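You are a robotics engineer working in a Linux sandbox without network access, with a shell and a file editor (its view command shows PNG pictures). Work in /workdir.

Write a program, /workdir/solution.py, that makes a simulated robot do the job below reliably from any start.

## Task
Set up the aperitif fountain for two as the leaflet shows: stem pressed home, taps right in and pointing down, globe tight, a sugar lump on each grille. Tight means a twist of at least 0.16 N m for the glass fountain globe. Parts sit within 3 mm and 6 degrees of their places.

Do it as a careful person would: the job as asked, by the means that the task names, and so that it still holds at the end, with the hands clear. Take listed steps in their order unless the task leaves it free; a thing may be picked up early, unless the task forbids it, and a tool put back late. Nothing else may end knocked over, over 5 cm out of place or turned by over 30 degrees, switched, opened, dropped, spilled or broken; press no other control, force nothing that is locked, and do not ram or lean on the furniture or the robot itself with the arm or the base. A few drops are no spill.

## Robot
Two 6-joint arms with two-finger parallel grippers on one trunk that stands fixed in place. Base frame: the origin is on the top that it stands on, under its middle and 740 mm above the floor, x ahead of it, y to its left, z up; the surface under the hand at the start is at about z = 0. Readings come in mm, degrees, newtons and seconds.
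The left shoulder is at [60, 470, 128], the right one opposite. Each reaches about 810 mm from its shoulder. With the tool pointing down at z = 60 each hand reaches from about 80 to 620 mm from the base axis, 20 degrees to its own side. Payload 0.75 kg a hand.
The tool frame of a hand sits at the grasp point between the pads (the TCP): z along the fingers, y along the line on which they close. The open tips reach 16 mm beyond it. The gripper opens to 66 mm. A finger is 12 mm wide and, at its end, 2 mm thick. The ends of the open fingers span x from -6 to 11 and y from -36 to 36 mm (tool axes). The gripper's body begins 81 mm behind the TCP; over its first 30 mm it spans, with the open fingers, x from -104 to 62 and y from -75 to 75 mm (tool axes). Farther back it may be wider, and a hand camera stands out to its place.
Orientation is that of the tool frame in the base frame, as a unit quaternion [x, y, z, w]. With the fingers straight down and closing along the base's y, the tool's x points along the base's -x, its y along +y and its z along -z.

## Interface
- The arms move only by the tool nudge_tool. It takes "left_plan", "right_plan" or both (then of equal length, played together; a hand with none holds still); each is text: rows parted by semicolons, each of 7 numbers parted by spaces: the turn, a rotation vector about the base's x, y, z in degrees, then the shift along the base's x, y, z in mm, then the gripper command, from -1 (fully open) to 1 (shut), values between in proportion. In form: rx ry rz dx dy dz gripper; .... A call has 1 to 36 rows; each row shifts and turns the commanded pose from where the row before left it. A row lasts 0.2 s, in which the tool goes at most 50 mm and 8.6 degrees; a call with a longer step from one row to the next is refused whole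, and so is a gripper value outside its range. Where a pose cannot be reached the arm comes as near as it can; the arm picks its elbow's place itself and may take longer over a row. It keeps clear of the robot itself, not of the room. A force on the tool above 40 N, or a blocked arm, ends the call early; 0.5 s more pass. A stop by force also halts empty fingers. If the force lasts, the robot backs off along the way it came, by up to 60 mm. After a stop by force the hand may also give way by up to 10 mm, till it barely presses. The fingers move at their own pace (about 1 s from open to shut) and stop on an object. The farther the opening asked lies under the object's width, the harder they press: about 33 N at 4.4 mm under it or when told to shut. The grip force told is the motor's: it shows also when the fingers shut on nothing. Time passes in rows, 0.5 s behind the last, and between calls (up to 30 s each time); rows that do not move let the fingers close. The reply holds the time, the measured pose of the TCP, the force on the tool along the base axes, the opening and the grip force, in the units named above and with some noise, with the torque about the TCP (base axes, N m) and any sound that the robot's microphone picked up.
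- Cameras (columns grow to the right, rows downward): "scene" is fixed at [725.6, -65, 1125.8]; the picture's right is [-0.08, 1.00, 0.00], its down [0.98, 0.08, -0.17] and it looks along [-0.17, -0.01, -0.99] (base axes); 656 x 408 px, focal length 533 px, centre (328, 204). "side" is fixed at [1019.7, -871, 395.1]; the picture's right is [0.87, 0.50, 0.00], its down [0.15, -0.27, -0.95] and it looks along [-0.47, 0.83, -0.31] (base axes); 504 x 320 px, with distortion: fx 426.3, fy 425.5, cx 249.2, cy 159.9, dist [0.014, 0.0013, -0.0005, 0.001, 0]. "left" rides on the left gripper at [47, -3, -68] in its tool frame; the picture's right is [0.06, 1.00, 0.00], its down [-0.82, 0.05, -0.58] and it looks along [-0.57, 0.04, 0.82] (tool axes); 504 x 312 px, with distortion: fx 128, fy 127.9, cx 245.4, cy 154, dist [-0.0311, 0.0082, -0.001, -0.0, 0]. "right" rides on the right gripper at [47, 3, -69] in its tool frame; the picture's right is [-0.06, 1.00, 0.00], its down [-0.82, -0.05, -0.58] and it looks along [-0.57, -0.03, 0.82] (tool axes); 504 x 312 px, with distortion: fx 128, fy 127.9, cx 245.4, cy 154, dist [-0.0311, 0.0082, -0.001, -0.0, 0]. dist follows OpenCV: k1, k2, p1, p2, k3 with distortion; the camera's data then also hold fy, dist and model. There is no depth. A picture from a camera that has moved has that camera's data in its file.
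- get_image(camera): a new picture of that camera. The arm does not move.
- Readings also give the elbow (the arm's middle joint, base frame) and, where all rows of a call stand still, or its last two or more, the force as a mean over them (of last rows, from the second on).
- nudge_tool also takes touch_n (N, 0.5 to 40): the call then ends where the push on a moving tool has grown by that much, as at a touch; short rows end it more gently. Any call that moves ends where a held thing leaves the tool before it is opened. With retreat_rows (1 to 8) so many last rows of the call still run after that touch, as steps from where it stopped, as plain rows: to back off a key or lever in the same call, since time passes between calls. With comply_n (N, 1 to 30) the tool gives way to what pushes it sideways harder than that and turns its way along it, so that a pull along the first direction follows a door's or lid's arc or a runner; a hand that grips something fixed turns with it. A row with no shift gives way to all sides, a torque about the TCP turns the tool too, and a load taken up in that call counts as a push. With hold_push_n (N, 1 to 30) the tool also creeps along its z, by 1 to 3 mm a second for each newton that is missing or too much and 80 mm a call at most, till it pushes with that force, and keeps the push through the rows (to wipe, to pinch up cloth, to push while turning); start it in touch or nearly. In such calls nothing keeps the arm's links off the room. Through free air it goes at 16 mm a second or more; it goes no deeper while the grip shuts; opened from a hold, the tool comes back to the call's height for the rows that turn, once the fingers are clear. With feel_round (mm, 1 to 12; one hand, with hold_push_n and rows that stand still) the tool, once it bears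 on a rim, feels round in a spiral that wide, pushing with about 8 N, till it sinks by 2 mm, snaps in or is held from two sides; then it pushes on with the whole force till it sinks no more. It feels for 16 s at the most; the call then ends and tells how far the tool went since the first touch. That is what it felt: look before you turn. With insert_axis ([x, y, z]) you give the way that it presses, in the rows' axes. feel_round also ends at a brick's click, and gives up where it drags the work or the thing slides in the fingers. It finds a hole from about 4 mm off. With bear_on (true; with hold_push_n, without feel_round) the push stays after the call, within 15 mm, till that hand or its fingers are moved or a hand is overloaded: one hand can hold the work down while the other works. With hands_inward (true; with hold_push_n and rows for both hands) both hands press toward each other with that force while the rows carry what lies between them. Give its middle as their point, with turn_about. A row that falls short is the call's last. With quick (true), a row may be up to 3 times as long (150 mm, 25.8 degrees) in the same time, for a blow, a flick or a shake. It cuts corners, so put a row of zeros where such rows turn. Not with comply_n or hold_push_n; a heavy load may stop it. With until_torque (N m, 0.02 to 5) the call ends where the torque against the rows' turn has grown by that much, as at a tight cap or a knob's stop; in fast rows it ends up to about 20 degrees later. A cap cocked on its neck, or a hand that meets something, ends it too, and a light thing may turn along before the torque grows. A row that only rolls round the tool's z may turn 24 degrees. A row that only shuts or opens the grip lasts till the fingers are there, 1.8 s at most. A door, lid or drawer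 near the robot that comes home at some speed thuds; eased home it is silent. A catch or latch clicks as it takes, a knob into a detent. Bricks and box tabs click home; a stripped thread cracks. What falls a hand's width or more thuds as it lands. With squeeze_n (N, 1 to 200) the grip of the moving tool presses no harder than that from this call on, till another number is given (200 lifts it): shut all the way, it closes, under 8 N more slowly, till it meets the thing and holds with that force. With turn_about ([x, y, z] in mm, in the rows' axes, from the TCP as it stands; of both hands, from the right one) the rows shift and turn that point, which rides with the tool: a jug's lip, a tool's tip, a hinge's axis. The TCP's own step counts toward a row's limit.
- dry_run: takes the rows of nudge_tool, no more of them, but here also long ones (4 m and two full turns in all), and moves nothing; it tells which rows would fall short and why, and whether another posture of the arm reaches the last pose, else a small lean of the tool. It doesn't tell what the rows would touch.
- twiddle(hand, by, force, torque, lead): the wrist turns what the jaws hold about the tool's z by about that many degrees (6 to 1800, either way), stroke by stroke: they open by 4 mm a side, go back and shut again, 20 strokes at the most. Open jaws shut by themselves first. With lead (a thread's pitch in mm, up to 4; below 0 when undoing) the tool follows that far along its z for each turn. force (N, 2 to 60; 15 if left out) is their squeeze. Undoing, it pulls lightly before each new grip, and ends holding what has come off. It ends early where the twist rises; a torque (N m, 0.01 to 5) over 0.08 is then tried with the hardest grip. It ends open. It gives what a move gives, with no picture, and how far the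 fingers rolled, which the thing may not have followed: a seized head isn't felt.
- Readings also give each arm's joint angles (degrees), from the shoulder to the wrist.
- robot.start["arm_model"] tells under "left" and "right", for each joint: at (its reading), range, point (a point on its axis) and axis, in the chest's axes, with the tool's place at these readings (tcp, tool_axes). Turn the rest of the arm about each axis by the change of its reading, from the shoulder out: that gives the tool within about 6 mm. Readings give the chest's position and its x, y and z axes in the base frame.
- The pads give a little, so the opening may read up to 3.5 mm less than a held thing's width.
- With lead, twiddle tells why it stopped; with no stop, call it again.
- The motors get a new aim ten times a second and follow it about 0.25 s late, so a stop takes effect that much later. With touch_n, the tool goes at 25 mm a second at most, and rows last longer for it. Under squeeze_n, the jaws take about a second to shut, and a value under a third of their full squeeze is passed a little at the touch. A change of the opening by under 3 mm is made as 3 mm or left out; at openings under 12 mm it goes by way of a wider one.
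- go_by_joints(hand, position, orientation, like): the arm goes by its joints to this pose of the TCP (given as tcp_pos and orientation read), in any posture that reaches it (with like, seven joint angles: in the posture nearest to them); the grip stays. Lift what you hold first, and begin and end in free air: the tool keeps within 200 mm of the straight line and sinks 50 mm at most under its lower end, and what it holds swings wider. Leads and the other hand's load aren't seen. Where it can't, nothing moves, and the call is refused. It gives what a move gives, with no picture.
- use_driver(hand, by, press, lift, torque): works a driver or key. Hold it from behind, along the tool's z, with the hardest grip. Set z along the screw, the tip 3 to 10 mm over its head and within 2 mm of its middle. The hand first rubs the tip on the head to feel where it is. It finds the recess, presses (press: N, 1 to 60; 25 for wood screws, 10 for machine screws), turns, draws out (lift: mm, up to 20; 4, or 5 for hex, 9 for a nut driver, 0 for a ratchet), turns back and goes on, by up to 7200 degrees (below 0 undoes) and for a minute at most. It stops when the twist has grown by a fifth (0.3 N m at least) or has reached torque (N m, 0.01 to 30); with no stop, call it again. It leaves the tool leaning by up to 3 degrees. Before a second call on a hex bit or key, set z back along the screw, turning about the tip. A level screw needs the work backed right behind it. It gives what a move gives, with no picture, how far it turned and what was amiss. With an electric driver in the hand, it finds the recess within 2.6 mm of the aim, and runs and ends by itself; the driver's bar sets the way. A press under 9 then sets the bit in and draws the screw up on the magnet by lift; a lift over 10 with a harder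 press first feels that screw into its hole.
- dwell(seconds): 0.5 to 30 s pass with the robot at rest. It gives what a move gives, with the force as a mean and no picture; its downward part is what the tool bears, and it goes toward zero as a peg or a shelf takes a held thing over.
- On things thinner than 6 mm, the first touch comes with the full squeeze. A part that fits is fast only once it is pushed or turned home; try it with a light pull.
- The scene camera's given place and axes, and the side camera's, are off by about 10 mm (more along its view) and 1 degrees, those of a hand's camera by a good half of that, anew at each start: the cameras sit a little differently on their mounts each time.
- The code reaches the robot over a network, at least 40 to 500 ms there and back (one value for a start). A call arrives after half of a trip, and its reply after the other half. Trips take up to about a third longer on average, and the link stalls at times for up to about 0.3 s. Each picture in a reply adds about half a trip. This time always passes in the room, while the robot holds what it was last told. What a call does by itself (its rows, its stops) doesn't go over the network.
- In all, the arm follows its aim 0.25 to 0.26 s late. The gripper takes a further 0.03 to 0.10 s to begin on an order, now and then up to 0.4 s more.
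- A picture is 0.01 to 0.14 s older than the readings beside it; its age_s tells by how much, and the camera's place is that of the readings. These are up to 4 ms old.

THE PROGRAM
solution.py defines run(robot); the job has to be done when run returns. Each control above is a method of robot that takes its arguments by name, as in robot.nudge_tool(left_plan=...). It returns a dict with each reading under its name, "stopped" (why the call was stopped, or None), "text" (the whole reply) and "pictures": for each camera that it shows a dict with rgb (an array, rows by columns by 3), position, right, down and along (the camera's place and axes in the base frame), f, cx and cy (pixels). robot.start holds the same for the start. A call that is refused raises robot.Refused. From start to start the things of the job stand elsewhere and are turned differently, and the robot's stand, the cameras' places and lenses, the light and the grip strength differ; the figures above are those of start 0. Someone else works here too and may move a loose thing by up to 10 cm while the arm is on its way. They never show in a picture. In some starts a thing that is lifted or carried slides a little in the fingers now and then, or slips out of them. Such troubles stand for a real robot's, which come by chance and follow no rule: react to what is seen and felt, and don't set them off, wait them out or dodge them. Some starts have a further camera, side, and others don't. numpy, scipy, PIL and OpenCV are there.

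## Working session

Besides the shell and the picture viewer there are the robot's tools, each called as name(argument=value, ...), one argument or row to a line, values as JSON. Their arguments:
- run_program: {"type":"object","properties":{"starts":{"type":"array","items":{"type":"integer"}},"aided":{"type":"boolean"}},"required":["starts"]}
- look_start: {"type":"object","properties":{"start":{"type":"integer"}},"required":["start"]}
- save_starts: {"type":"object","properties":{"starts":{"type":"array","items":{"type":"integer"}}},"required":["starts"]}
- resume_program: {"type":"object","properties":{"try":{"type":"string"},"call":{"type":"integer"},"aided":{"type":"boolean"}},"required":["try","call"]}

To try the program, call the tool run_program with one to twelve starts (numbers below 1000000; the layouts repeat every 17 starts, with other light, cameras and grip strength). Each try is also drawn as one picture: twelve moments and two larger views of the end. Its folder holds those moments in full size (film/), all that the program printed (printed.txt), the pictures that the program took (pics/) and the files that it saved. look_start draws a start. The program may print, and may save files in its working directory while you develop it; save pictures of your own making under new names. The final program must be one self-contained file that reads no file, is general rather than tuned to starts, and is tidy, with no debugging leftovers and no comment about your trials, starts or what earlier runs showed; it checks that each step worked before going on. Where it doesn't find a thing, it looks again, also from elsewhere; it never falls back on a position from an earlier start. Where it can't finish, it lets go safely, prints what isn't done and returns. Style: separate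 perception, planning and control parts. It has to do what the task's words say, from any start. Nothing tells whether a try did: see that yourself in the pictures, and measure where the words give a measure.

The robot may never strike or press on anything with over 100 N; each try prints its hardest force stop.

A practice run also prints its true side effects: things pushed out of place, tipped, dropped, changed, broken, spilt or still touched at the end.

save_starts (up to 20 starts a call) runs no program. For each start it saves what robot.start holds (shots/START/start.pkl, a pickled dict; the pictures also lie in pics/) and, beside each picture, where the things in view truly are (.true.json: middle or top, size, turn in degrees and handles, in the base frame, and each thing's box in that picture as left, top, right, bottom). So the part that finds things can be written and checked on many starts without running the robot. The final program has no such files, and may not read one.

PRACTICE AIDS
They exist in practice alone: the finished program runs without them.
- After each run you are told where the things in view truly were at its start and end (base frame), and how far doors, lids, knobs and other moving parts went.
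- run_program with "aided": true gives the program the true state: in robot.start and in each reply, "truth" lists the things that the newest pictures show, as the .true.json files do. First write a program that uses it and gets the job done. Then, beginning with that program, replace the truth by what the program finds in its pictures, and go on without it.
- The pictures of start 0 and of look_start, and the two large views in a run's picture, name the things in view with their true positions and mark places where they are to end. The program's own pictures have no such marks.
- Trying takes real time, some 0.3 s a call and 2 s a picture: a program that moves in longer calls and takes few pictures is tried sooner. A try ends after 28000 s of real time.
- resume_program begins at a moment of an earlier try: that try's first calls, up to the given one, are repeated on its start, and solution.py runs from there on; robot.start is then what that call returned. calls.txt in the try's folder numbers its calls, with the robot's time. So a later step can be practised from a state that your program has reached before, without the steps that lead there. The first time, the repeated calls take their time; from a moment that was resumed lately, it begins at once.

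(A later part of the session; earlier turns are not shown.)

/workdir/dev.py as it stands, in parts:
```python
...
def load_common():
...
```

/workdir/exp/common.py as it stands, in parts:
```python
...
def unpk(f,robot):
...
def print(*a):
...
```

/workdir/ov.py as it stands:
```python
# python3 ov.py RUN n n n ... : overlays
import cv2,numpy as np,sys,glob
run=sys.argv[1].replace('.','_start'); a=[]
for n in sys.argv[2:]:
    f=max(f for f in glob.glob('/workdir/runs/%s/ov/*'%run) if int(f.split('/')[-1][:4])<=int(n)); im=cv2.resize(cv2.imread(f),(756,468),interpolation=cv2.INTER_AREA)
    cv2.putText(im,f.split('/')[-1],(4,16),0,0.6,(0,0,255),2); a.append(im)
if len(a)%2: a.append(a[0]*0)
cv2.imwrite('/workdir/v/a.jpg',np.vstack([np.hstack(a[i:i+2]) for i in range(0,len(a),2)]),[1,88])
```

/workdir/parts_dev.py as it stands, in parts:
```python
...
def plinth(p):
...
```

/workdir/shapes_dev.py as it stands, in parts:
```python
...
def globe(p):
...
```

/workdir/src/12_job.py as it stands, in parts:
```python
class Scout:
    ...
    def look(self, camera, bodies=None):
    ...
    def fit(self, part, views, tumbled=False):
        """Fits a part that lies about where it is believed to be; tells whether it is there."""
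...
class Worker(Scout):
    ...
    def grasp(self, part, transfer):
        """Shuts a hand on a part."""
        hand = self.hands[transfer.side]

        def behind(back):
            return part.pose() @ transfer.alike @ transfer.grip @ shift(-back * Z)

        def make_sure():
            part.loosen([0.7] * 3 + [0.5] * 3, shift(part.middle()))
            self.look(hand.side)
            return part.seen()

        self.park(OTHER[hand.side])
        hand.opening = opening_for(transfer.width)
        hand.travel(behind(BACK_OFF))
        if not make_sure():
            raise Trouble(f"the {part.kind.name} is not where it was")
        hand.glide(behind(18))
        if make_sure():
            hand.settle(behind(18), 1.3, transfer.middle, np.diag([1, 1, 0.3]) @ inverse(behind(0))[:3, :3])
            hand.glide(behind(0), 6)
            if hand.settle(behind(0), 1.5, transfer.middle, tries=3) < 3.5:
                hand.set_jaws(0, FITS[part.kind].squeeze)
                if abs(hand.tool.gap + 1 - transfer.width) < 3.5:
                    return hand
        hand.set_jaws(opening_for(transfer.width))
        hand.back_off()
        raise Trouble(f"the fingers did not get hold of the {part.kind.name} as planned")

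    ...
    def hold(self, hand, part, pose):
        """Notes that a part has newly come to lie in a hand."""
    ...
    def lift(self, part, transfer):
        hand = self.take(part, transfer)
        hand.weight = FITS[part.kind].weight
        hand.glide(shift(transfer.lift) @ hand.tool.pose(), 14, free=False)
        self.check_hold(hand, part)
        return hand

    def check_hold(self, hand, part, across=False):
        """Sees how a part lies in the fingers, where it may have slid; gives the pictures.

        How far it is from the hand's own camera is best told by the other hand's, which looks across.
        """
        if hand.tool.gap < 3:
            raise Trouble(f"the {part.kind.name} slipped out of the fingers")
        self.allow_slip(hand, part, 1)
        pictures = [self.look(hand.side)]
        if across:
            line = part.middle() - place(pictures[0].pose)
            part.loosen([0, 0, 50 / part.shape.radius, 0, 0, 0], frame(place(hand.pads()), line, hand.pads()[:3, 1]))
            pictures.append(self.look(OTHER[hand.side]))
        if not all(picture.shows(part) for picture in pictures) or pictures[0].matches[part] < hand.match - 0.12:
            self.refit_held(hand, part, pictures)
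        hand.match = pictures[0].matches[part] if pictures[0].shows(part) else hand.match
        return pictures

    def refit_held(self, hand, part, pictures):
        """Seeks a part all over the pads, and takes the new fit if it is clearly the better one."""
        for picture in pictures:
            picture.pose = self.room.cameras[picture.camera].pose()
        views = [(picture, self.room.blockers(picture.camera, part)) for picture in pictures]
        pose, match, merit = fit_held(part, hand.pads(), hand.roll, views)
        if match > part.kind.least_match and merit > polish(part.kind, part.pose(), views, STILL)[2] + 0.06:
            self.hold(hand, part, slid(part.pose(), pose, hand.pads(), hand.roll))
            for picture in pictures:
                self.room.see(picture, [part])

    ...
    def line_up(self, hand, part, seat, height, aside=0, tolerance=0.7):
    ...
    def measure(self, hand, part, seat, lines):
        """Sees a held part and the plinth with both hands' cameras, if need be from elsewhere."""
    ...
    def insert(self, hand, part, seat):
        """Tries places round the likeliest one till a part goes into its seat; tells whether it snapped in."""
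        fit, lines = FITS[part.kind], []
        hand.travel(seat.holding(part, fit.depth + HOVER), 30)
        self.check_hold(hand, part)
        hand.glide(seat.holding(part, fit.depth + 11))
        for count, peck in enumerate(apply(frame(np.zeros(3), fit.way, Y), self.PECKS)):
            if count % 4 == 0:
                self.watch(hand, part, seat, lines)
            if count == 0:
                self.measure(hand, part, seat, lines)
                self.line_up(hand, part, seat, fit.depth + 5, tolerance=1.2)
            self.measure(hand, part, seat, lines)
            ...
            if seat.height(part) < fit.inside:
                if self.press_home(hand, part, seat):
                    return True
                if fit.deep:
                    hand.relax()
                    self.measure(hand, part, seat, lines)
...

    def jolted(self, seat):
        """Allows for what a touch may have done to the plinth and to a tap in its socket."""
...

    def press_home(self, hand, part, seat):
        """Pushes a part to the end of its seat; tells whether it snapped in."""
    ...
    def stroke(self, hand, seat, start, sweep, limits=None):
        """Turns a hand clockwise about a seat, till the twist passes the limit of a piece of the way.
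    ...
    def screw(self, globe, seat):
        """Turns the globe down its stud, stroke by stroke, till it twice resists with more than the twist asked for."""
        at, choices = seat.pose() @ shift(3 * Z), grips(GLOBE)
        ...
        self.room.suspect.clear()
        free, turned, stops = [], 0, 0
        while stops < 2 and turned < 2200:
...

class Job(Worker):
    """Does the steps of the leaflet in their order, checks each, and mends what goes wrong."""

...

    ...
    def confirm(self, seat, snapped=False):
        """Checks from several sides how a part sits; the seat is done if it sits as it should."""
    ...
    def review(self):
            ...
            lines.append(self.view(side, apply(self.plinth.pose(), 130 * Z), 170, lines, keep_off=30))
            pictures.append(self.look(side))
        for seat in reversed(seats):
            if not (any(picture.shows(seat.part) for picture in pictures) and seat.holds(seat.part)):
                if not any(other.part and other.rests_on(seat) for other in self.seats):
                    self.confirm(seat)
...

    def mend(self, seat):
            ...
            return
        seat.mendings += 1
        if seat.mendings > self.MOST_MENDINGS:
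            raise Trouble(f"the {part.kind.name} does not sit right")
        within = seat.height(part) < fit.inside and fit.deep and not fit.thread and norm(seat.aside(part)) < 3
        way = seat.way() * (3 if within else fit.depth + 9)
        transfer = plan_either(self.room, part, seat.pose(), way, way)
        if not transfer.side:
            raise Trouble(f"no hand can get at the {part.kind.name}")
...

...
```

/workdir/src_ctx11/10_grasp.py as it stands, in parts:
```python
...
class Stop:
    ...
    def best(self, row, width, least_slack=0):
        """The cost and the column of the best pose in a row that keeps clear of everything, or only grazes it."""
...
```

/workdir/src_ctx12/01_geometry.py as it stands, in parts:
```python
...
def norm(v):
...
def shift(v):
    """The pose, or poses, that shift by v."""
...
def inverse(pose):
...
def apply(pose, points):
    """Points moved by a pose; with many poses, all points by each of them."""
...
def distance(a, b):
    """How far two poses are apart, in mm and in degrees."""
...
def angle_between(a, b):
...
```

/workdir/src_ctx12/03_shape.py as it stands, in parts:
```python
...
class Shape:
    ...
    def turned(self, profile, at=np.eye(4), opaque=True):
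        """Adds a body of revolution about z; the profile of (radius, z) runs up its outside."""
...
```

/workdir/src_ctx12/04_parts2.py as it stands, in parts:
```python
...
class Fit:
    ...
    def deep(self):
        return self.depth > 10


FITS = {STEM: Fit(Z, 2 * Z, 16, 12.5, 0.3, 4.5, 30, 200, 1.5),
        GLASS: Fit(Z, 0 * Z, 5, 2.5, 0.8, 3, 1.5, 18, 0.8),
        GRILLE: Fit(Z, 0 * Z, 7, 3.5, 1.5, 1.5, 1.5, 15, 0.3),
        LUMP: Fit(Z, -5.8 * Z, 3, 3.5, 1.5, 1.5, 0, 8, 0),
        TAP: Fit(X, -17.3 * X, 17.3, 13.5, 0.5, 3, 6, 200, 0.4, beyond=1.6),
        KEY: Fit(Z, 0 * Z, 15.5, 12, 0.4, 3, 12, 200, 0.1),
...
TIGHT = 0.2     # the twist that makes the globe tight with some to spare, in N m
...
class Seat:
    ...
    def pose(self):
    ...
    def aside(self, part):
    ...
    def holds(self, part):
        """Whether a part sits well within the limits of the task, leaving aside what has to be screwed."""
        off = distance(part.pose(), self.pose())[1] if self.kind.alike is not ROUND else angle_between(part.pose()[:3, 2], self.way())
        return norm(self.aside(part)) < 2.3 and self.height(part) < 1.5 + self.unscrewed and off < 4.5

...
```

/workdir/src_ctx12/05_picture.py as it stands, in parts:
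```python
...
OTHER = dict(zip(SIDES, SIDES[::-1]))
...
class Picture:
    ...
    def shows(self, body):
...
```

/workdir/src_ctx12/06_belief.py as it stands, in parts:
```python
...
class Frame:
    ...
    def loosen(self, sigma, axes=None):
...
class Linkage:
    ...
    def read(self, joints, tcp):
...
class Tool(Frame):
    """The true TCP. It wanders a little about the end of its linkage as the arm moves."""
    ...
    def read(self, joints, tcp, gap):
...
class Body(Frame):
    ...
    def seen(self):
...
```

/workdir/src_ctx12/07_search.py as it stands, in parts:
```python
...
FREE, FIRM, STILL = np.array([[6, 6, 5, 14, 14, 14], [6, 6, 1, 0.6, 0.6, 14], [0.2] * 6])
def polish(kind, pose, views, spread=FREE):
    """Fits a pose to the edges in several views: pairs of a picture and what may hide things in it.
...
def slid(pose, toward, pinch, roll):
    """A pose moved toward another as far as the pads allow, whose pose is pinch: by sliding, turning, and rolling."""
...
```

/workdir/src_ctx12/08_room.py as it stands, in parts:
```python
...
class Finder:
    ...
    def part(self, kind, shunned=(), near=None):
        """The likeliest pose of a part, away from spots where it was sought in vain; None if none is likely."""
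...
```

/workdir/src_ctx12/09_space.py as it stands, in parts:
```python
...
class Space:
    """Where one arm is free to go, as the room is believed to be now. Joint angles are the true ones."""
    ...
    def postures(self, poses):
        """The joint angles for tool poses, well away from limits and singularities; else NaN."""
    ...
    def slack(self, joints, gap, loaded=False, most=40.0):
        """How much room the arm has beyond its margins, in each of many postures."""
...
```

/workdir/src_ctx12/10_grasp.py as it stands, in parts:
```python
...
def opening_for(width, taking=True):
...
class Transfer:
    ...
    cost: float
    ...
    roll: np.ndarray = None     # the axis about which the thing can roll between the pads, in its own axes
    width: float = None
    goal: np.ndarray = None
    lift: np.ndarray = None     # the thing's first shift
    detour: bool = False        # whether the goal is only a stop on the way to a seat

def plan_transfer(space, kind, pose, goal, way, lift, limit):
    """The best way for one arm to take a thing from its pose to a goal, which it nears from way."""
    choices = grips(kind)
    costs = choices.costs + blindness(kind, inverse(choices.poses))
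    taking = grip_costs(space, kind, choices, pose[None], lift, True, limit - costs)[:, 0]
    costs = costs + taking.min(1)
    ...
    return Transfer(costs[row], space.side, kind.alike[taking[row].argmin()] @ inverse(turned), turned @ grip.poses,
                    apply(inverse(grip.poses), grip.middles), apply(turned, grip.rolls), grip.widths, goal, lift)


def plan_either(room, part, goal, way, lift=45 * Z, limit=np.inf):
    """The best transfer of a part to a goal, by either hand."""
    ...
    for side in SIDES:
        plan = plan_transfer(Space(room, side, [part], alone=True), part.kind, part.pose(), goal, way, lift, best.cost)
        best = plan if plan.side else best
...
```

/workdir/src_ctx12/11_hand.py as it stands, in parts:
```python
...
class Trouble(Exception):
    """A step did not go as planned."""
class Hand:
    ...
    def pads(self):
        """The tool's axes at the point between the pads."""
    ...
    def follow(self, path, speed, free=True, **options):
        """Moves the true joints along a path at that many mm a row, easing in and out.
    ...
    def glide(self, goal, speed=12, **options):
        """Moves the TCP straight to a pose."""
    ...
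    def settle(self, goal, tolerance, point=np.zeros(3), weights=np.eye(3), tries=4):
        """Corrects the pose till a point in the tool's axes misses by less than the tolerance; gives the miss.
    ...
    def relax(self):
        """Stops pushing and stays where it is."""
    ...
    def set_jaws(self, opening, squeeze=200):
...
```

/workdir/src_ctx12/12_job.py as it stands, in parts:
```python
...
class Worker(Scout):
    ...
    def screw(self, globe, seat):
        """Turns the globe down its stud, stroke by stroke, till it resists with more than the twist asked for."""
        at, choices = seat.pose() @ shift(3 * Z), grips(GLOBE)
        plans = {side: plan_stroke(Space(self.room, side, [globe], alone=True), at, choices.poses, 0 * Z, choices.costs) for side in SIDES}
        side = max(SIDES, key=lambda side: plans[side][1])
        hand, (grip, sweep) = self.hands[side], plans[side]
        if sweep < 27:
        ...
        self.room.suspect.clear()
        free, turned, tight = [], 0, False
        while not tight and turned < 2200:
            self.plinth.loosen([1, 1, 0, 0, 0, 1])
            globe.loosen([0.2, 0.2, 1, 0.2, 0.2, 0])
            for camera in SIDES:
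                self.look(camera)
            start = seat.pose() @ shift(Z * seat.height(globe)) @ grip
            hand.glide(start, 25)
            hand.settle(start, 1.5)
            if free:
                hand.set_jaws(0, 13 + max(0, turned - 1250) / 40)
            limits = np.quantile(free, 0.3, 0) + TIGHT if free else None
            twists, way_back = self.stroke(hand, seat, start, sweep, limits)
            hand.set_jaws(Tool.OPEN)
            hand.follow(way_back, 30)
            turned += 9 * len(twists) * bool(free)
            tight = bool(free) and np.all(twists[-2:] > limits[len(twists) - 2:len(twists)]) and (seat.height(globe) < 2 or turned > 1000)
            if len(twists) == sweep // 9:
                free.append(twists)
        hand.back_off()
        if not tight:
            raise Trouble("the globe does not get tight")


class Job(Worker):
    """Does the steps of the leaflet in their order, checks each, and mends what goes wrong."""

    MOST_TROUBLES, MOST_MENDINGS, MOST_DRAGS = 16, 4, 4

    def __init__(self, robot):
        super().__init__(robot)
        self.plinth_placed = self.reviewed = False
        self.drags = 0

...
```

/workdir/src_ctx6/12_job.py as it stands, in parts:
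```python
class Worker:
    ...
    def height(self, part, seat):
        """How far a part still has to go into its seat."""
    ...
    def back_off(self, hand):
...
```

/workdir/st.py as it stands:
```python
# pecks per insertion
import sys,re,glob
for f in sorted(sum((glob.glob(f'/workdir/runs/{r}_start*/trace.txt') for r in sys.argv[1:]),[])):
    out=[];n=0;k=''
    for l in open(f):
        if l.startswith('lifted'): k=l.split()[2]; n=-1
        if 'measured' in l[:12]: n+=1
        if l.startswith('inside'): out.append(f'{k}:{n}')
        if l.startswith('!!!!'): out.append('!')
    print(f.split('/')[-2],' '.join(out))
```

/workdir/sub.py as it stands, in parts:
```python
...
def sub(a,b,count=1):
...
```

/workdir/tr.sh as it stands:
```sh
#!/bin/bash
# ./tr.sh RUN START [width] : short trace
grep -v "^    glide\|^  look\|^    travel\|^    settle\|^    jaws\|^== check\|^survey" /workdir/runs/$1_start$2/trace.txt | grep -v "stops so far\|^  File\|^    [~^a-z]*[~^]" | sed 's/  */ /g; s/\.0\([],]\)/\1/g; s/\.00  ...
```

View /workdir/v/a.jpg

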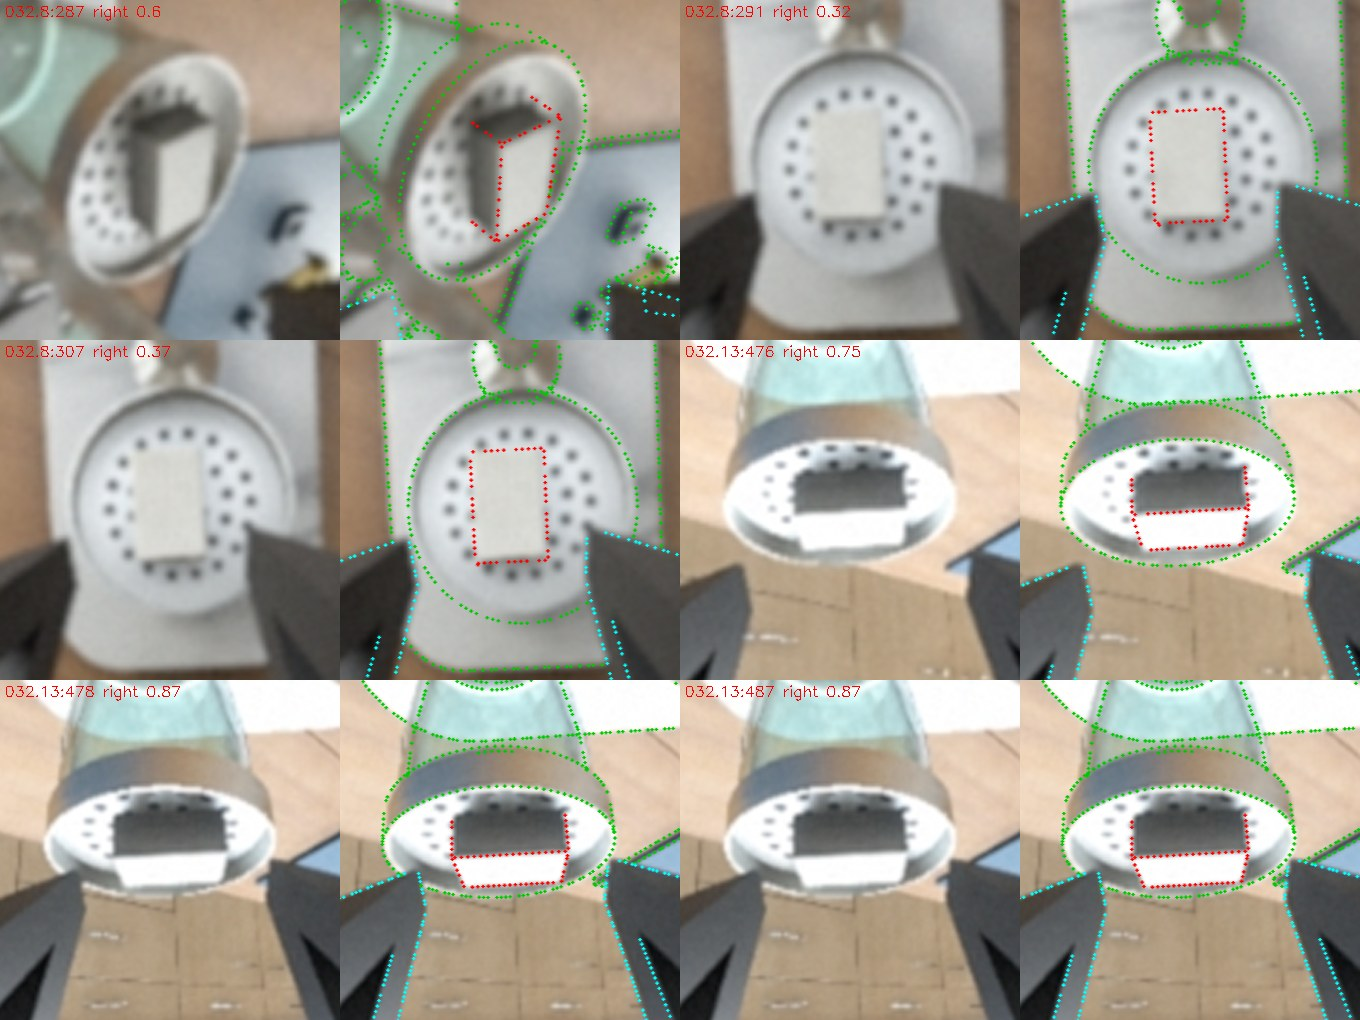

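```bash
cd /workdir; grep -n -A8 "^def grille_shape\|^def gripper_balls\|^def finger_shape" src/04_parts.py src/04_parts2.py | cut -d- -f3- | cut -c1-190; sed -n 1,45p src/04_parts2.py | grep -n -B1 -A3 "def leaning" ; cat > m1.py <<'EOF'
exec(open('/workdir/dev.py').read()); load_common()
n,w=unpk(sys.argv[1],None)
seat=next(s for s in w.seats if s.part and not s.done); part=seat.part; fit=FITS[seat.kind]
way=seat.way()*(fit.depth+9)
tr=plan_either(w.room,part,seat.pose(),way,way); print(tr.cost,tr.side,tr.width,tr.middle)
sp=Space(w.room,tr.side,[part],alone=True)
T=part.pose()@tr.alike@tr.grip; print('tilt',angle_between(T[:3,2],-Z))
for gap in (tr.width+15,tr.width+8):
  print([round(float(sp.slack(sp.postures(T@shift(-b*Z)),gap)),1) for b in (0,3,6,9,12,15,18,24)])
EOF
python3 m1.py runs/032_start13/ck/0473_next.pkl; python3 m1.py runs/032_start8/ck/0287_next.pkl
```

```text
src/04_parts.py:3:def finger_shape(side):
    """One finger, with the origin on the tool's axis moved out by half of the opening."""
    def p(x, y, z):
        return np.array([x, side * y, z])

    shape, inner = Shape(1.0, shade=-1), -side * Y
    shape.edge(p(-2.4, 0, 16), p(-27.8, 7, -55), inner, -X)
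    shape.edge(p(7.4, 2.1, 16), p(18.4, 25.7, -38), X, Z - inner)
    shape.edge(p(-2.4, 0, 16), p(7.4, 0, 16), inner, Z)

src/04_parts.py:44:def gripper_balls(gap):
    fingers = [(FINGER_BALLS + [0, gap / 2, 0, 0, 0]) * [1, side, 1, 1, 1] for side in (1, -1)]
    return np.vstack([GRIPPER_BALLS, *fingers])


def arm_balls(arm, joints, at_tool):
    """Centres, radii and margins of balls that cover an arm, and of those given in its tool's axes."""
    links = arm.links(joints)
    groups = ((links[1], UPPER_ARM_BALLS), (links[2], FOREARM_BALLS), (links[-1], at_tool))

src/04_parts2.py:49:def grille_shape():
    return Shape(1.5).turned([(0, 0), (20, 0), (20, 7), (29.2, 7), (29.2, 10)]).tube(27.8, 29.2, 10, 16)


def tap_shape():
    """From the face of its collar, with x along the pipe."""
    pipe, barrel = frame(np.zeros(3), X, Y), shift(X * BARREL_X)
    shape = Shape(1.0).box(10, 10, -17.3, 0, pipe).turned([(0, 0), (8.8, 0), (8.8, 2.2), (5.65, 2.2), (5.65, 39)], pipe)
    shape.turned([(0, -20.7), (3, -20.7), (4.7, -8.7), (10, -8.7), (10, 12.3), (0, 12.3)], barrel)
5.467857680532411 right 27 [ 2.  0. 11.]
tilt 40.42464907466632
[-1.9, -0.8, -0.0, 2.2, 4.4, 6.3, 8.6, 11.6]
[0.2, 1.0, 2.1, 2.3, 4.5, 6.6, 8.6, 13.2]
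2.109422740584897 right 18 [ 2.  0. 11.]
tilt 30.33036224654603
[1.3, 3.0, 4.1, 5.8, 6.6, 9.2, 11.8, 17.1]
[2.2, 4.1, 6.2, 6.8, 8.5, 9.2, 11.9, 17.1]
```

```bash
cd /workdir; for s in 10 11; do grep -B9 -A8 '^!!!! Trouble' runs/032_start$s/trace.txt | cut -c1-260 | sed 's/  */ /g' | grep -v "stops so far: ., the hardest at 4. N'\]$"; echo; done; python3 st.py 032
```

```text
stroke 986 [0.22 0.27 0.4 0.35] h 0.73 [486.0, -32.0, 228.0] -171.00 [487.0, -31.0, 19.0] -72.00
 jaws 987 (66.0,) gap 65.90 grip 0.00
 glide 989 l miss [ -3.1 -8.6 -11.7 0.3 0.6 -0.9] push 0.00 F [ 6.4 -14.4 -2.5] T [-0.05 -0.09 0.06] gap 65.90 sur [-0.29 -2.63 0.57 -0.64 0.62 0.17]
== checkpoint 989 next
 travel 990 r q [ 0. -20. 100. 0. 90. 0.] miss 
 travel 991 l q [ 70. 38. 49. -46. 77. 72.] miss 
 look 992 left board:0.74 board:0.52 plinth:0.09 grille:0.08 grille:0.52 stem:0.11 globe:0.20 tap:0.23 tap:0.14 glass:0.17 glass:0.00 lump:0.06 lump:0.35 key:0.11 key:0.36 (1.0s)
 travel 993 l q [ -0. -19. 99. -0. 90. -1.] miss 
 # 995 ['stops so far: 1, the hardest at 43 N', 'stopped in row 8 (right hand): the force on the tool passed its limit at 43 N (the readings are from after the stop); the commanded pose is now the measured one']
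!!!! Trouble: the right arm met something on its way.
== checkpoint 995 recover
 travel 1000 r q [ -0. -19. 99. -0. 91. -0.] miss 
 look 1001 scene board:0.75 board:0.76 plinth:0.23 grille:0.21 grille:0.29 stem:0.23 globe:0.18 tap:0.26 tap:0.35 (0.9s)

inside 680 [-0. 0. 5.83 0.08 -0.01 0.11]
stroke 685 [0.14 0.14 0.12 0.05] h 4.56 [484.0, 25.0, 234.0] 120.00 [485.0, 24.0, 19.0] -112.00
 jaws 687 (62.8,) gap 63.00 grip 0.00
 glide 688 r miss [ 1. 1. 5.7 0.8 -0.4 -0.3] push 0.00 F [ 4.4 4.2 -0.3] T [-0.08 0.02 -0.1 ] gap 63.00 sur [-0.18 -1.33 1.24 -0.88 -0.05 0.4 ]
 look 689 left board:0.57 board:0.80 plinth:0.53 grille:0.63 stem:0.60 globe:0.75 tap:0.64 tap:0.60 glass:0.18 key:0.39 key:0.52 (1.3s)
 look 690 right board:0.43 plinth:0.64 grille:0.38 stem:0.47 globe:0.74 tap:0.59 tap:0.30 lump:0.42 key:0.50 key:0.28 (1.2s)
CONFIRM 690 globe False [-0.2 -0. 5.6 0.1 -0.1 0.1] [485.0, 26.0, 233.0] 83.00 0 plinth [485.0, 24.0, 19.0] -112.00
== checkpoint 690 next
 travel 691 r q [ -1. -20. 99. 0. 90. -1.] miss 
!!!! Trouble: the left hand finds no way.
== checkpoint 691 recover
 travel 695 l q [ -0. -20. 100. 0. 90. -0.] miss 
 look 696 scene board:0.78 board:0.77 plinth:0.77 grille:0.45 grille:0.34 stem:0.44 globe:0.82 tap:0.47 tap:0.44 (0.9s)
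== checkpoint 696 next
 travel 697 l q [ 57. 21. 60. -32. 60. 51.] miss [ 0.1 -0.8 2.4 -0.7 -0.3 0.3]
 travel 698 r q [27. 28. 72. 65. 63. 5.] miss 
 look 699 left board:0.61 stem:0.69 globe:0.73 tap:0.53 key:0.60 key:0.46 (1.0s)
 look 700 right board:0.70 plinth:0.67 grille:0.55 grille:0.50 stem:0.46 globe:0.66 tap:0.52 glass:0.11 glass:0.63 lump:0.48 key:0.41 key:0.35 (1.4s)

032_start10 stem:2 glass:1 glass:1 grille:1 grille:1 lump:1 lump:1 tap:3 tap:5 key:4 key:2 globe:8 ! !
032_start11 stem:1 glass:1 glass:1 grille:1 grille:1 lump:1 lump:1 tap:6 tap:2 key:2 key:2 globe:2 ! !
032_start13 stem:1 glass:1 glass:1 grille:1 grille:1 ! ! ! lump:1 ! lump:1 ! ! lump:1 lump:1 ! !
032_start8 stem:1 glass:1 glass:1 grille:1 grille:1 lump:1 ! ! !
```

```bash
cd /workdir; ./tr.sh 032 10 200 | grep "^stroke\|^CONFIRM\|^REVIEW\|^!!" | tail -26; echo; ./tr.sh 032 11 200 | grep "^stroke\|^CONFIRM\|^REVIEW\|^!!\|^END" | tail -8
```

```text
CONFIRM 561 key True [-0.2 -0.2 0.9 -0.2 -0.1 2.7] [511, -98, 176] 105 2 plinth [488, -31, 19] -72.00
CONFIRM 606 key True [ 0.2 0.2 0.8 -0.1 0.6 0.9] [466, 36, 176] 107 2 plinth [488, -31, 19] -72.00
REVIEW 612 stem[ 0.1 -0. 0. -0.1 0.1 -0.1] glass[ 1.1 1.1 0.7 0.9 -0.3 -0.5] glass[ 0.4 0.2 0.5 -0.5 -0.3 0.1] grille[ 0.8 -0.8 0.2 -0.8 -1.4 -1.1] grille[ 0.9 -0.4 0.1 -1.3 0.2 0.7] lump[-1.3 -0. 0.1
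stroke 712 [0.15 0.14 0.13 0.07] h 4.54 [486, -32, 234] -171 [488, -31, 19] -72.00
CONFIRM 717 globe False [-0.2 -0. 5.7 0.3 -0.2 -0.2] [486, -31, 233] 154 0 plinth [488, -31, 19] -72.00
stroke 732 [0.09 0.06 0.06 0.02 0.03 0.06 0.08 0.09] h 5.60 [486, -31, 233] 154 [488, -31, 19] -72.00
stroke 747 [0.13 0.11 0. 0.07 0.05 0.08 0.11 0.07] h 5.52 [486, -31, 233] 154 [488, -31, 19] -72.00
stroke 762 [0.13 0.1 0.07 0.06 0.08 0.1 0.1 0.1 ] h 5.49 [488, -30, 233] 81 [488, -31, 19] -72.00
stroke 777 [0.12 0.14 0.08 0.03 0.08 0. 0.08 0.09] h 5 [489, -31, 233] 11 [488, -31, 19] -72.00
stroke 793 [0.11 0.07 0.09 0.02 0.05 0.12 0.14 0.12] h 4.67 [488, -33, 232] -62 [488, -31, 19] -72.00
stroke 810 [0.09 0.14 0.08 0.01 0.07 0.1 0.11 0.06] h 4.43 [487, -32, 232] -132 [488, -31, 19] -72.00
stroke 827 [0.09 0.09 0.09 0.05 0.05 0.13 0.1 0.12] h 4.15 [486, -31, 232] 154 [488, -31, 19] -72.00
stroke 842 [0.06 0.13 0.06 0.05 0.08 0.1 0.14 0.09] h 3.81 [488, -30, 231] 84 [488, -31, 19] -72.00
stroke 857 [0.14 0.14 0.09 0.02 0.01 0.12 0.13 0.12] h 3.38 [489, -31, 231] 12 [488, -31, 19] -72.00
stroke 876 [0.13 0.09 0.09 0.08 0.04 0.09 0.13 0.12] h 2.95 [488, -33, 231] -60 [488, -31, 19] -72.00
stroke 892 [0.1 0.1 0.09 0.01 0.09 0.12 0.15 0.13] h 2.75 [487, -32, 230] -133 [488, -31, 19] -72.00
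stroke 907 [0.09 0.14 0.09 0.03 0.08 0.09 0.1 0.1 ] h 2.40 [486, -31, 230] 155 [487, -31, 19] -72.00
stroke 923 [0.15 0.11 0.07 0.04 0.05 0.09 0.12 0.1 ] h 2.15 [488, -30, 230] 84 [487, -31, 19] -72.00
stroke 938 [0.09 0.11 0.06 0.05 0.08 0.1 0.12 0.13] h 1.74 [489, -31, 229] 14 [487, -31, 19] -72.00
stroke 957 [0.1 0.12 0.08 0.04 0.06 0.09 0.13 0.09] h 1.49 [488, -33, 229] -55 [487, -31, 19] -72.00
stroke 974 [0.15 0.12 0.27 0.18 0.28 0.4 ] h 0.94 [487, -33, 229] -127 [487, -31, 19] -72.00
stroke 986 [0.22 0.27 0.4 0.35] h 0.73 [486, -32, 228] -171 [487, -31, 19] -72.00
!!!! Trouble: the right arm met something on its way.
CONFIRM 1013 lump True [-1. 1. 0. -0.3 0.6 1. ] [450, -105, 110] 85 0 plinth [453, -37, 19] -94.00
REVIEW 1013 stem[ 0.5 -0.2 -0. 0. 0.1 0.6] glass[-0.4 1.5 1. 2.1 1.3 0.1] glass[ 0.5 2. -0.4 2.5 0.1 -2.5] grille[ 0.2 0.3 0.7 -0.1 0.5 -0.9] grille[ 1.4 -0.7 1.1 -1. -0.3 2.8] lump[-1. 1. 0. -0.3 0.6
!!!! The fountain is set up.

stroke 898 [0.1 0.05 0.04 0.09 0.04 0.1 0.09 0.12] h 2.27 [487, 25, 230] 19 [485, 24, 19] -112.00
stroke 913 [0.09 0.07 0.09 0.05 0.11 0.11 0.11 0.11] h 1.86 [486, 23, 229] -54 [485, 24, 19] -112.00
stroke 928 [0.11 0.08 0.01 0.11 0.08 0.1 0.12 0.09] h 1.55 [484, 23, 229] -127 [485, 24, 19] -112.00
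stroke 941 [0.12 0.14 0.23 0.26 0.38 0.4 ] h 1.25 [484, 25, 229] 162 [485, 24, 19] -112.00
stroke 952 [0.55 0.42] h 1.06 [483, 26, 228] 119 [484, 24, 19] -113.00
REVIEW 961 stem[-0.1 -1.2 0.1 -0.1 0.1 -1.4] glass[ 1.8 -0.2 0.7 0.6 -0.7 0.4] glass[-0.2 0.1 0.5 -0.3 -0.2 -0.1] grille[ 0.7 -1. 0.2 0.2 -0.3 -0.1] grille[ 0.7 0.1 0. -0.4 -0.8 -0.9] lump[ 1.6 -1.2 -
!!!! The fountain is set up.
END [] calls 964 real 1669 cpu 241
```

```bash
cd /workdir; python3 sc.py 032.10 left 975 992 | cut -c1-200; awk '/^stroke 974/{f=1} /^  look 992/{print; f=0} f' runs/032_start10/trace.txt | cut -c1-230 | sed 's/  */ /g'; python3 ov.py 032.10 977 978 992 1001
```

```text
975 t 2177.5 [ 0.  0.  0. -0.  0.  0.] F [-2.9, 2.2, -2.7] T [-0.05, -0.08, 0.04] 65.9 0.0 
976 t 2184.2 [-0.4  1.9 -5.2  2.   0.7 54.1] F [-1.6, 4.3, -1.7] T [-0.04, -0.09, -0.05] 65.9 0.1 
977 img [('plinth', [487.0, -31.0, 19.0], -72.0, 0), ('stem', [487.0, -31.0, 104.0], 108.0, 0), ('globe', [486.0, -32.0, 228.0], -171.0, 0)]
978 img [('plinth', [487.0, -31.0, 19.0], -72.0, 0), ('stem', [487.0, -31.0, 104.0], 108.0, 0), ('globe', [486.0, -32.0, 228.0], -171.0, 0)]
979 t 2187.5 [ 0.1  0.2 -9.5  2.4  0.8 54.1] F [-1.2, 2.8, -1.7] T [0.03, 0.0, 0.03] 65.9 0.0 
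980 t 2189.4 [-0.8  0.7 -7.4  2.2  0.8 54.2] F [-2.3, 4.0, -2.1] T [-0.03, -0.04, -0.06] 65.9 0.1 
981 t 2191.5 [-0.2  1.2 -6.3  1.7  1.3 54.6] F [-0.2, 5.3, 0.4] T [-0.09, -0.12, 0.16] 54.8 12.3 
982 t 2194.1 [ 2.  -0.1 -5.7  1.2  0.9 45.3] F [10.5, -15.1, 1.2] T [-0.06, -0.01, 0.22] 54.0 11.8 
983 t 2196.9 [-1.5 -3.1 -4.7  0.6  0.7 36.2] F [9.3, -14.2, 1.6] T [-0.11, -0.04, 0.27] 53.3 10.6 
984 t 2199.7 [-2.9 -3.5 -2.8  0.1  0.7 27.2] F [8.5, -15.3, 2.4] T [-0.06, 0.09, 0.4] 52.9 12.1 
985 t 2202.4 [-7.5 -7.9 -2.6  0.1  0.8 17.7] F [5.2, -14.5, 0.3] T [-0.13, -0.06, 0.35] 51.8 11.7 
986 t 2203.6 [-8.1 -8.3 -2.5  0.2  0.8 17.5] F [1.6, -3.4, 0.5] T [-0.03, -0.22, 0.03] 51.8 11.4 
987 t 2204.9 [-8.3 -8.4 -1.8  0.1  1.  17.4] F [-2.6, 2.6, -2.9] T [-0.06, -0.08, 0.02] 65.9 0.0 
988 t 2209.8 [ 0.1  0.  -8.2  2.   0.8 53.9] F [2.3, -4.4, 1.9] T [0.01, 0.1, 0.08] 65.9 0.8 
989 t 2212.9 [-35.1  -1.5  -0.9   2.6   1.2  53. ] F [6.4, -14.4, -2.5] T [-0.05, -0.09, 0.06] 65.9 0.6 
990 t 2217.6 [-36.5  -1.5   0.1   2.6   1.2  53. ] F [5.6, -13.3, -2.1] T [0.0, -0.04, 0.06] 65.9 1.3 
991 t 2220.8 [-94.7   1.5 -65.3   7.7  10.1  66.1] F [-0.9, 1.0, -0.1] T [-0.04, 0.0, -0.01] 65.9 0.0 
992 img [('plinth', [447.0, -45.0, 21.0], -96.0, 1), ('stem', [448.0, -43.0, 106.0], 84.0, 1), ('globe', [446.0, -40.0, 230.0], 164.0, 1)]
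stroke 974 [0.15 0.12 0.27 0.18 0.28 0.4 ] h 0.94 [487.0, -33.0, 229.0] -127.00 [487.0, -31.0, 19.0] -72.00
 jaws 975 (66.0,) gap 65.90 grip 0.00
 look 977 left board:0.80 globe:0.71 tap:0.33 key:0.25 (0.9s)
 look 978 right board:0.72 board:0.81 plinth:0.74 grille:0.68 stem:0.56 globe:0.62 tap:0.36 tap:0.66 glass:0.61 key:0.52 key:0.34 (1.0s)
 glide 979 l miss [ 0.6 -0.4 -2. 0.2 0.2 0. ] push 0.00 F [-1.2 2.8 -1.7] T [0.03 0. 0.03] gap 65.90 sur [ 0.18 0.46 -0.07 -0.4 -0.12 0.42]
 settle 980 l 0.4 [-0.3 0.1 0.1 0.1 0.1 0.1]
 jaws 981 (0, 13.0) gap 54.80 grip 12.30
stroke 986 [0.22 0.27 0.4 0.35] h 0.73 [486.0, -32.0, 228.0] -171.00 [487.0, -31.0, 19.0] -72.00
 jaws 987 (66.0,) gap 65.90 grip 0.00
 glide 989 l miss [ -3.1 -8.6 -11.7 0.3 0.6 -0.9] push 0.00 F [ 6.4 -14.4 -2.5] T [-0.05 -0.09 0.06] gap 65.90 sur [-0.29 -2.63 0.57 -0.64 0.62 0.17]
== checkpoint 989 next
 travel 990 r q [ 0. -20. 100. 0. 90. 0.] miss 
 travel 991 l q [ 70. 38. 49. -46. 77. 72.] miss 
 look 992 left board:0.74 board:0.52 plinth:0.09 grille:0.08 grille:0.52 stem:0.11 globe:0.20 tap:0.23 tap:0.14 glass:0.17 glass:0.00 lump:0.06 lump:0.35 key:0.11 key:0.36 (1.0s)
```

View /workdir/v/a.jpg

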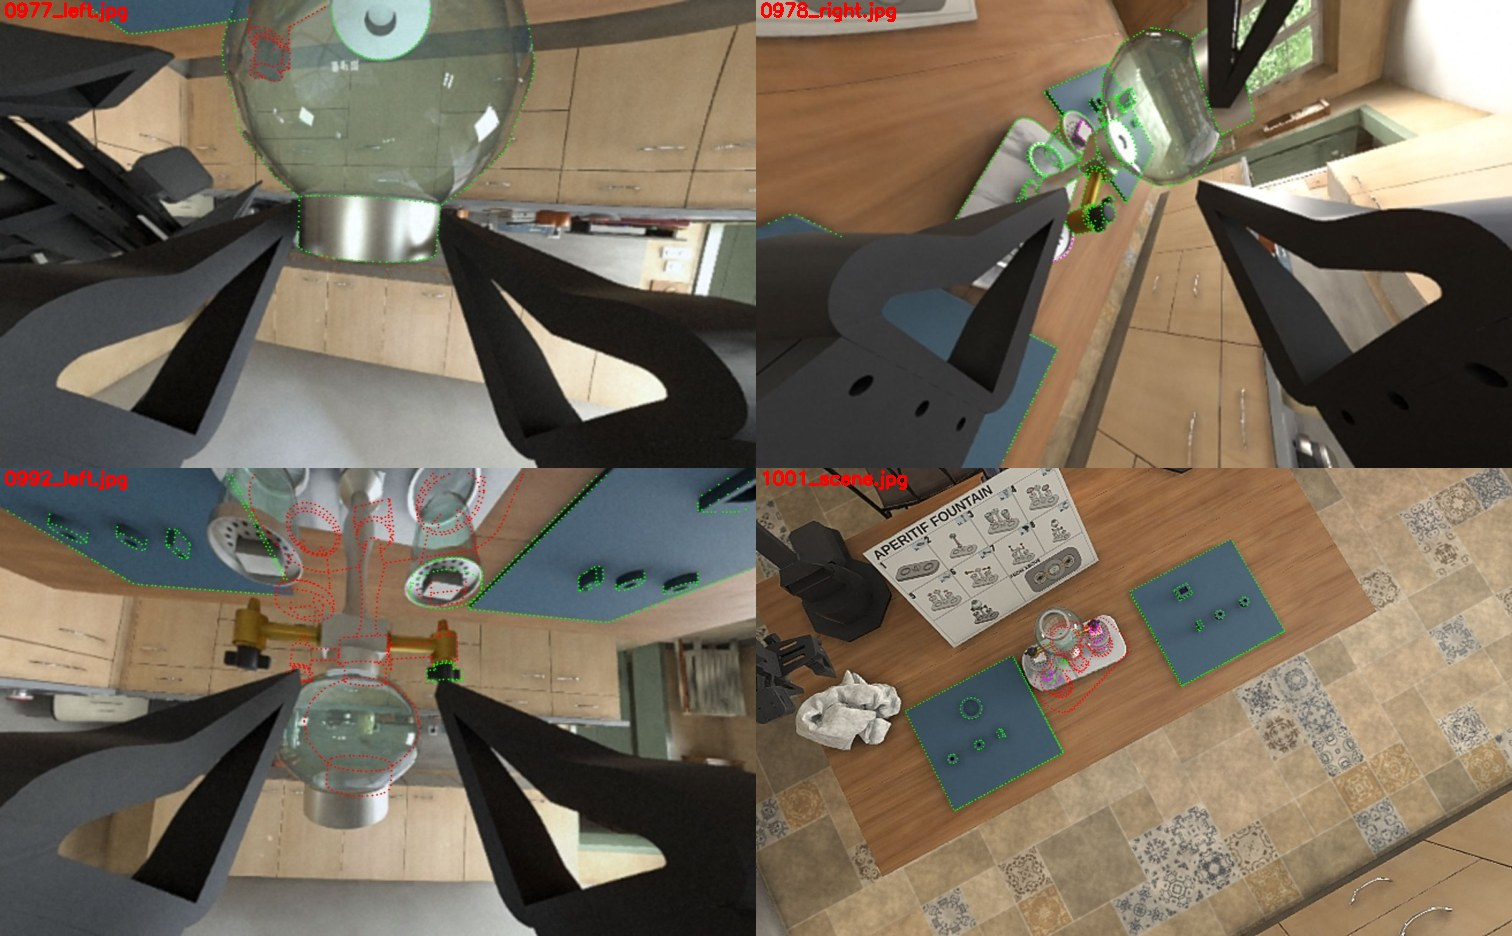

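```bash
cd /workdir; cat > /tmp/e.py <<'EOF'
from sub import sub
# --- screw
sub('''till it twice resists with more than the twist asked for."""''','''till it resists with more than the twist asked for.

        The hand bears down on it, so that the plinth stays where it is. The first stroke is made with open fingers,
        to learn what the joints' friction adds to the twist.
        """''')
s=open('src/12_job.py').read()
a=s.index('        free, turned, stops = [], 0, 0'); b=s.index('class Job(Worker)')
s=s[:a]+'''        free, turned, tight = [], 0, False
        while self.steady(globe, OTHER[side], 1) and turned < 2200 and not tight:
            self.look(side)
            start = seat.pose() @ shift(Z * seat.height(globe)) @ grip
            hand.glide(start, 25)
            hand.settle(start, 1.5)
            if free:
                hand.set_jaws(0, 22)
                hand.push = -10 * Z
            limits = np.quantile(free, 0.3, 0) + TIGHT if free else np.full(sweep // 9, np.inf)
            twists, way_back = self.stroke(hand, seat, start, sweep, limits)
            hand.set_jaws(Tool.OPEN)
            turned += 9 * len(twists) * bool(free)
            excess = twists[-2:] - limits[len(twists) - 2:len(twists)]
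            tight = excess.min() > 0 and (seat.height(globe) < 2 or turned > 1000)
            if excess.max() > -TIGHT / 2 and not self.steady(globe, OTHER[side], 5) or tight:
                break
            free += [twists] * (len(twists) == len(limits))
            hand.follow(way_back, 30)
        hand.back_off()
        if not tight:
            raise Trouble("the globe did not get tight")

    def steady(self, globe, camera, doubt):
        """Whether the plinth is still seen where it was while the globe is turned."""
        before = self.plinth.pose()
        self.plinth.loosen([doubt, doubt, 0, 0, 0, doubt])
        globe.loosen([0.2, 0.2, 1, 0.2, 0.2, 0])
        picture = self.look(camera)
        return (picture.matches.get(self.plinth) or 1) > 0.25 and distance(self.plinth.pose(), before)[0] < 5


'''+s[b:]
open('src/12_job.py','w').write(s)
# --- loose fits
sub('''                if self.press_home(hand, part, seat):
                    return True
                if fit.deep:
''','''                if fit.loose:
                    self.centre(hand, part, seat, lines)
                elif self.press_home(hand, part, seat):
                    return True
                elif fit.deep:
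''')
sub('''    def jolted(self, seat):''','''    def centre(self, hand, part, seat, lines):
        """Holds a part that nothing guides just over the middle of its seat."""
        hand.relax()
        for _ in range(4):
            self.measure(hand, part, seat, lines)
            if norm(seat.aside(part)) < 0.7 and seat.height(part) < 2.5:
                break
            self.line_up(hand, part, seat, 1.2, tolerance=0.5)

    def jolted(self, seat):''')
sub('''        return self.depth > 10
''','''        return self.depth > 10

    @property
    def loose(self):
        return self.play > 1
''')
# --- refit
sub('''        if match > part.kind.least_match and merit > polish(part.kind, part.pose(), views, STILL)[2] + 0.06:
            self.hold(hand, part, slid(part.pose(), pose, hand.pads(), hand.roll))
''','''        pose = slid(part.pose(), pose, hand.pads(), hand.roll)
        needed = polish(part.kind, part.pose(), views, STILL)[2] + 0.06 + distance(pose, part.pose())[1] / 150
        if match > part.kind.least_match and merit > needed:
            self.hold(hand, part, pose)
''')
sub('''        self.check_hold(hand, part)
        return hand

    def check_hold(self, hand, part, across=False):''','''        self.check_hold(hand, part, most_turn=180)
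        return hand

    def check_hold(self, hand, part, across=False, most_turn=14):''')
sub('''        pictures = [self.look(hand.side)]
        if across:''','''        before, pictures = part.local, [self.look(hand.side)]
        if across:''')
sub('''        hand.match = pictures[0].matches[part] if pictures[0].shows(part) else hand.match
''','''        hand.match = pictures[0].matches[part] if pictures[0].shows(part) else hand.match
        if distance(part.local, before)[1] > most_turn:
            raise Trouble(f"the {part.kind.name} has turned in the fingers")
''')
# --- mending
sub('''    width: float = None
    goal''','''    width: float = None
    opening: float = None       # of the fingers before they shut
    goal''')
sub('''def plan_transfer(space, kind, pose, goal, way, lift, limit):
    """The best way for one arm to take a thing from its pose to a goal, which it nears from way."""''',
'''def plan_transfer(space, kind, pose, goal, way, lift, limit, loose):
    """The best way for one arm to take a thing, loose or in a seat, from its pose to a goal, which it nears from way."""''')
sub('''pose[None], lift, True, limit - costs)[:, 0]''','''pose[None], lift, loose, limit - costs)[:, 0]''')
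sub('''                    apply(inverse(grip.poses), grip.middles), apply(turned, grip.rolls), grip.widths, goal, lift)''',
'''                    apply(inverse(grip.poses), grip.middles), apply(turned, grip.rolls), grip.widths,
                    opening_for(grip.widths, loose), goal, lift)''')
sub('''def plan_either(room, part, goal, way, lift=45 * Z, limit=np.inf):''','''def plan_either(room, part, goal, way, lift=45 * Z, limit=np.inf, loose=True):''')
sub('''part.pose(), goal, way, lift, best.cost)''','''part.pose(), goal, way, lift, best.cost, loose)''')
sub('''plan_either(self.room, part, seat.pose(), way, way)''','''plan_either(self.room, part, seat.pose(), way, way, loose=False)''')
sub('''        hand.opening = opening_for(transfer.width)
''','''        hand.opening = transfer.opening
''')
sub('''        hand.set_jaws(opening_for(transfer.width))
        hand.back_off()
        raise''','''        hand.set_jaws(transfer.opening)
        hand.back_off()
        raise''')
sub('''            return part.seen()
''','''            return part.seen() or part in [seat.part for seat in self.seats] and self.plinth.seen()
''')
sub('''        seat.mendings += 1
        if seat.mendings > self.MOST_MENDINGS:
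''','''        seat.mendings += 1
        if seat.mendings > 1:
            self.confirm(seat)
            if not seat.part or seat.holds(part):
                return
        if seat.mendings > self.MOST_MENDINGS:
''')
sub('''        """Whether a part sits well within the limits of the task, leaving aside what has to be screwed."""
''','''        """Whether a part sits within the limits of the task, leaving aside what has to be screwed.

        Till it has been put right twice, it has to be well within them.
        """
        share = 0.76 if self.mendings < 3 else 1
''')
sub('''        return norm(self.aside(part)) < 2.3 and self.height(part) < 1.5 + self.unscrewed and off < 4.5''',
'''        return norm(self.aside(part)) < 3 * share and self.height(part) - self.unscrewed < 2 * share and off < 6 * share''')
# --- review
sub('''            pictures.append(self.look(side))
        for seat in reversed(seats):''','''            pictures.append(self.look(side))
            if not any(pictures[-1].shows(body) for body in (self.plinth, seats[0].part)):
                raise Trouble("the fountain is not where it was")
        for seat in reversed(seats):''')
EOF
python3 /tmp/e.py; grep -n "def shows" -A4 src/*.py | cut -d- -f3-; grep -n "    def see" -A32 src/08_room.py | cut -d- -f2- ; grep -n "plan_transfer\|Transfer(" src/*.py *.py exp/common.py | grep -v "^solution\|^src/10" | head
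```

```text
src/05_picture.py:102:    def shows(self, body):
        return self.matches.get(body, 0) > body.kind.least_match

    def pixels(self, points):
        """Where points given in the camera's axes appear; far outside for those behind it."""
68:    def see(self, picture, bodies=None):
        """Learns from a picture, beginning with the largest things in it."""
        camera = self.cameras[picture.camera]
        picture.pose = camera.pose()

        def looming(body):
            return picture.focal[0] * body.shape.radius / norm(body.middle() - place(picture.pose))

        for body in sorted(bodies or self.bodies, key=lambda b: (b.kind not in FLAT, -looming(b))):
            body.match = None
            if body.known and body.kind is not LEAFLET and looming(body) > (9 if body.inspected else 13):
                body.match = sight(body, camera, picture, self.blockers(picture.camera, body))
            picture.matches[body] = body.match or 0

    def lay(self, body, pose, sigma):
        """Notes that a thing lies on the table, where it is known as well as the nearest board is."""
        body.reset(self.landmark(place(pose)), pose, sigma, shift(apply(pose, body.shape.middle)))
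        body.known = True

    def landmark(self, point):
        """The nearest board, or else the fixed camera."""
        return min(self.of_kind(*BOARDS), key=lambda board: norm(board.middle() - point), default=self.cameras["scene"])

    def under(self, point):
        """The spot on the ground under a point."""
        return point * [1, 1, 0] + Z * self.ground(point)

    def has_room(self, kind, pose):
        """Whether a thing can be at a pose without reaching into another that has been made out."""
        points = apply(pose, kind.balls[:, :3])
        return all(body.shape.clearance(apply(inverse(body.pose()), points)).min() > -6
                   for body in self.bodies if body.known and (body.inspected or body.kind is LEAFLET))

pr3.py:21:    return Transfer(np.inf)
t3.py:22:                r.append(min(plan_transfer(sp,kind,rest(kind,up,(470,350*sg),a),goal@kind.alike,way,place(goal)).cost for a in ((0,90,180,270) if kind is TAP or up is not Z else (0,90))))
t8.py:30:                c=np.array([plan_transfer(sp,kind,rest(kind,up,(520,300*sg),a),goal[None],way).cost for a in (range(0,360,45) if kind is TAP or up is not Z else (0,60,120) if kind in (KEY,LUMP) else (0,))])
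```

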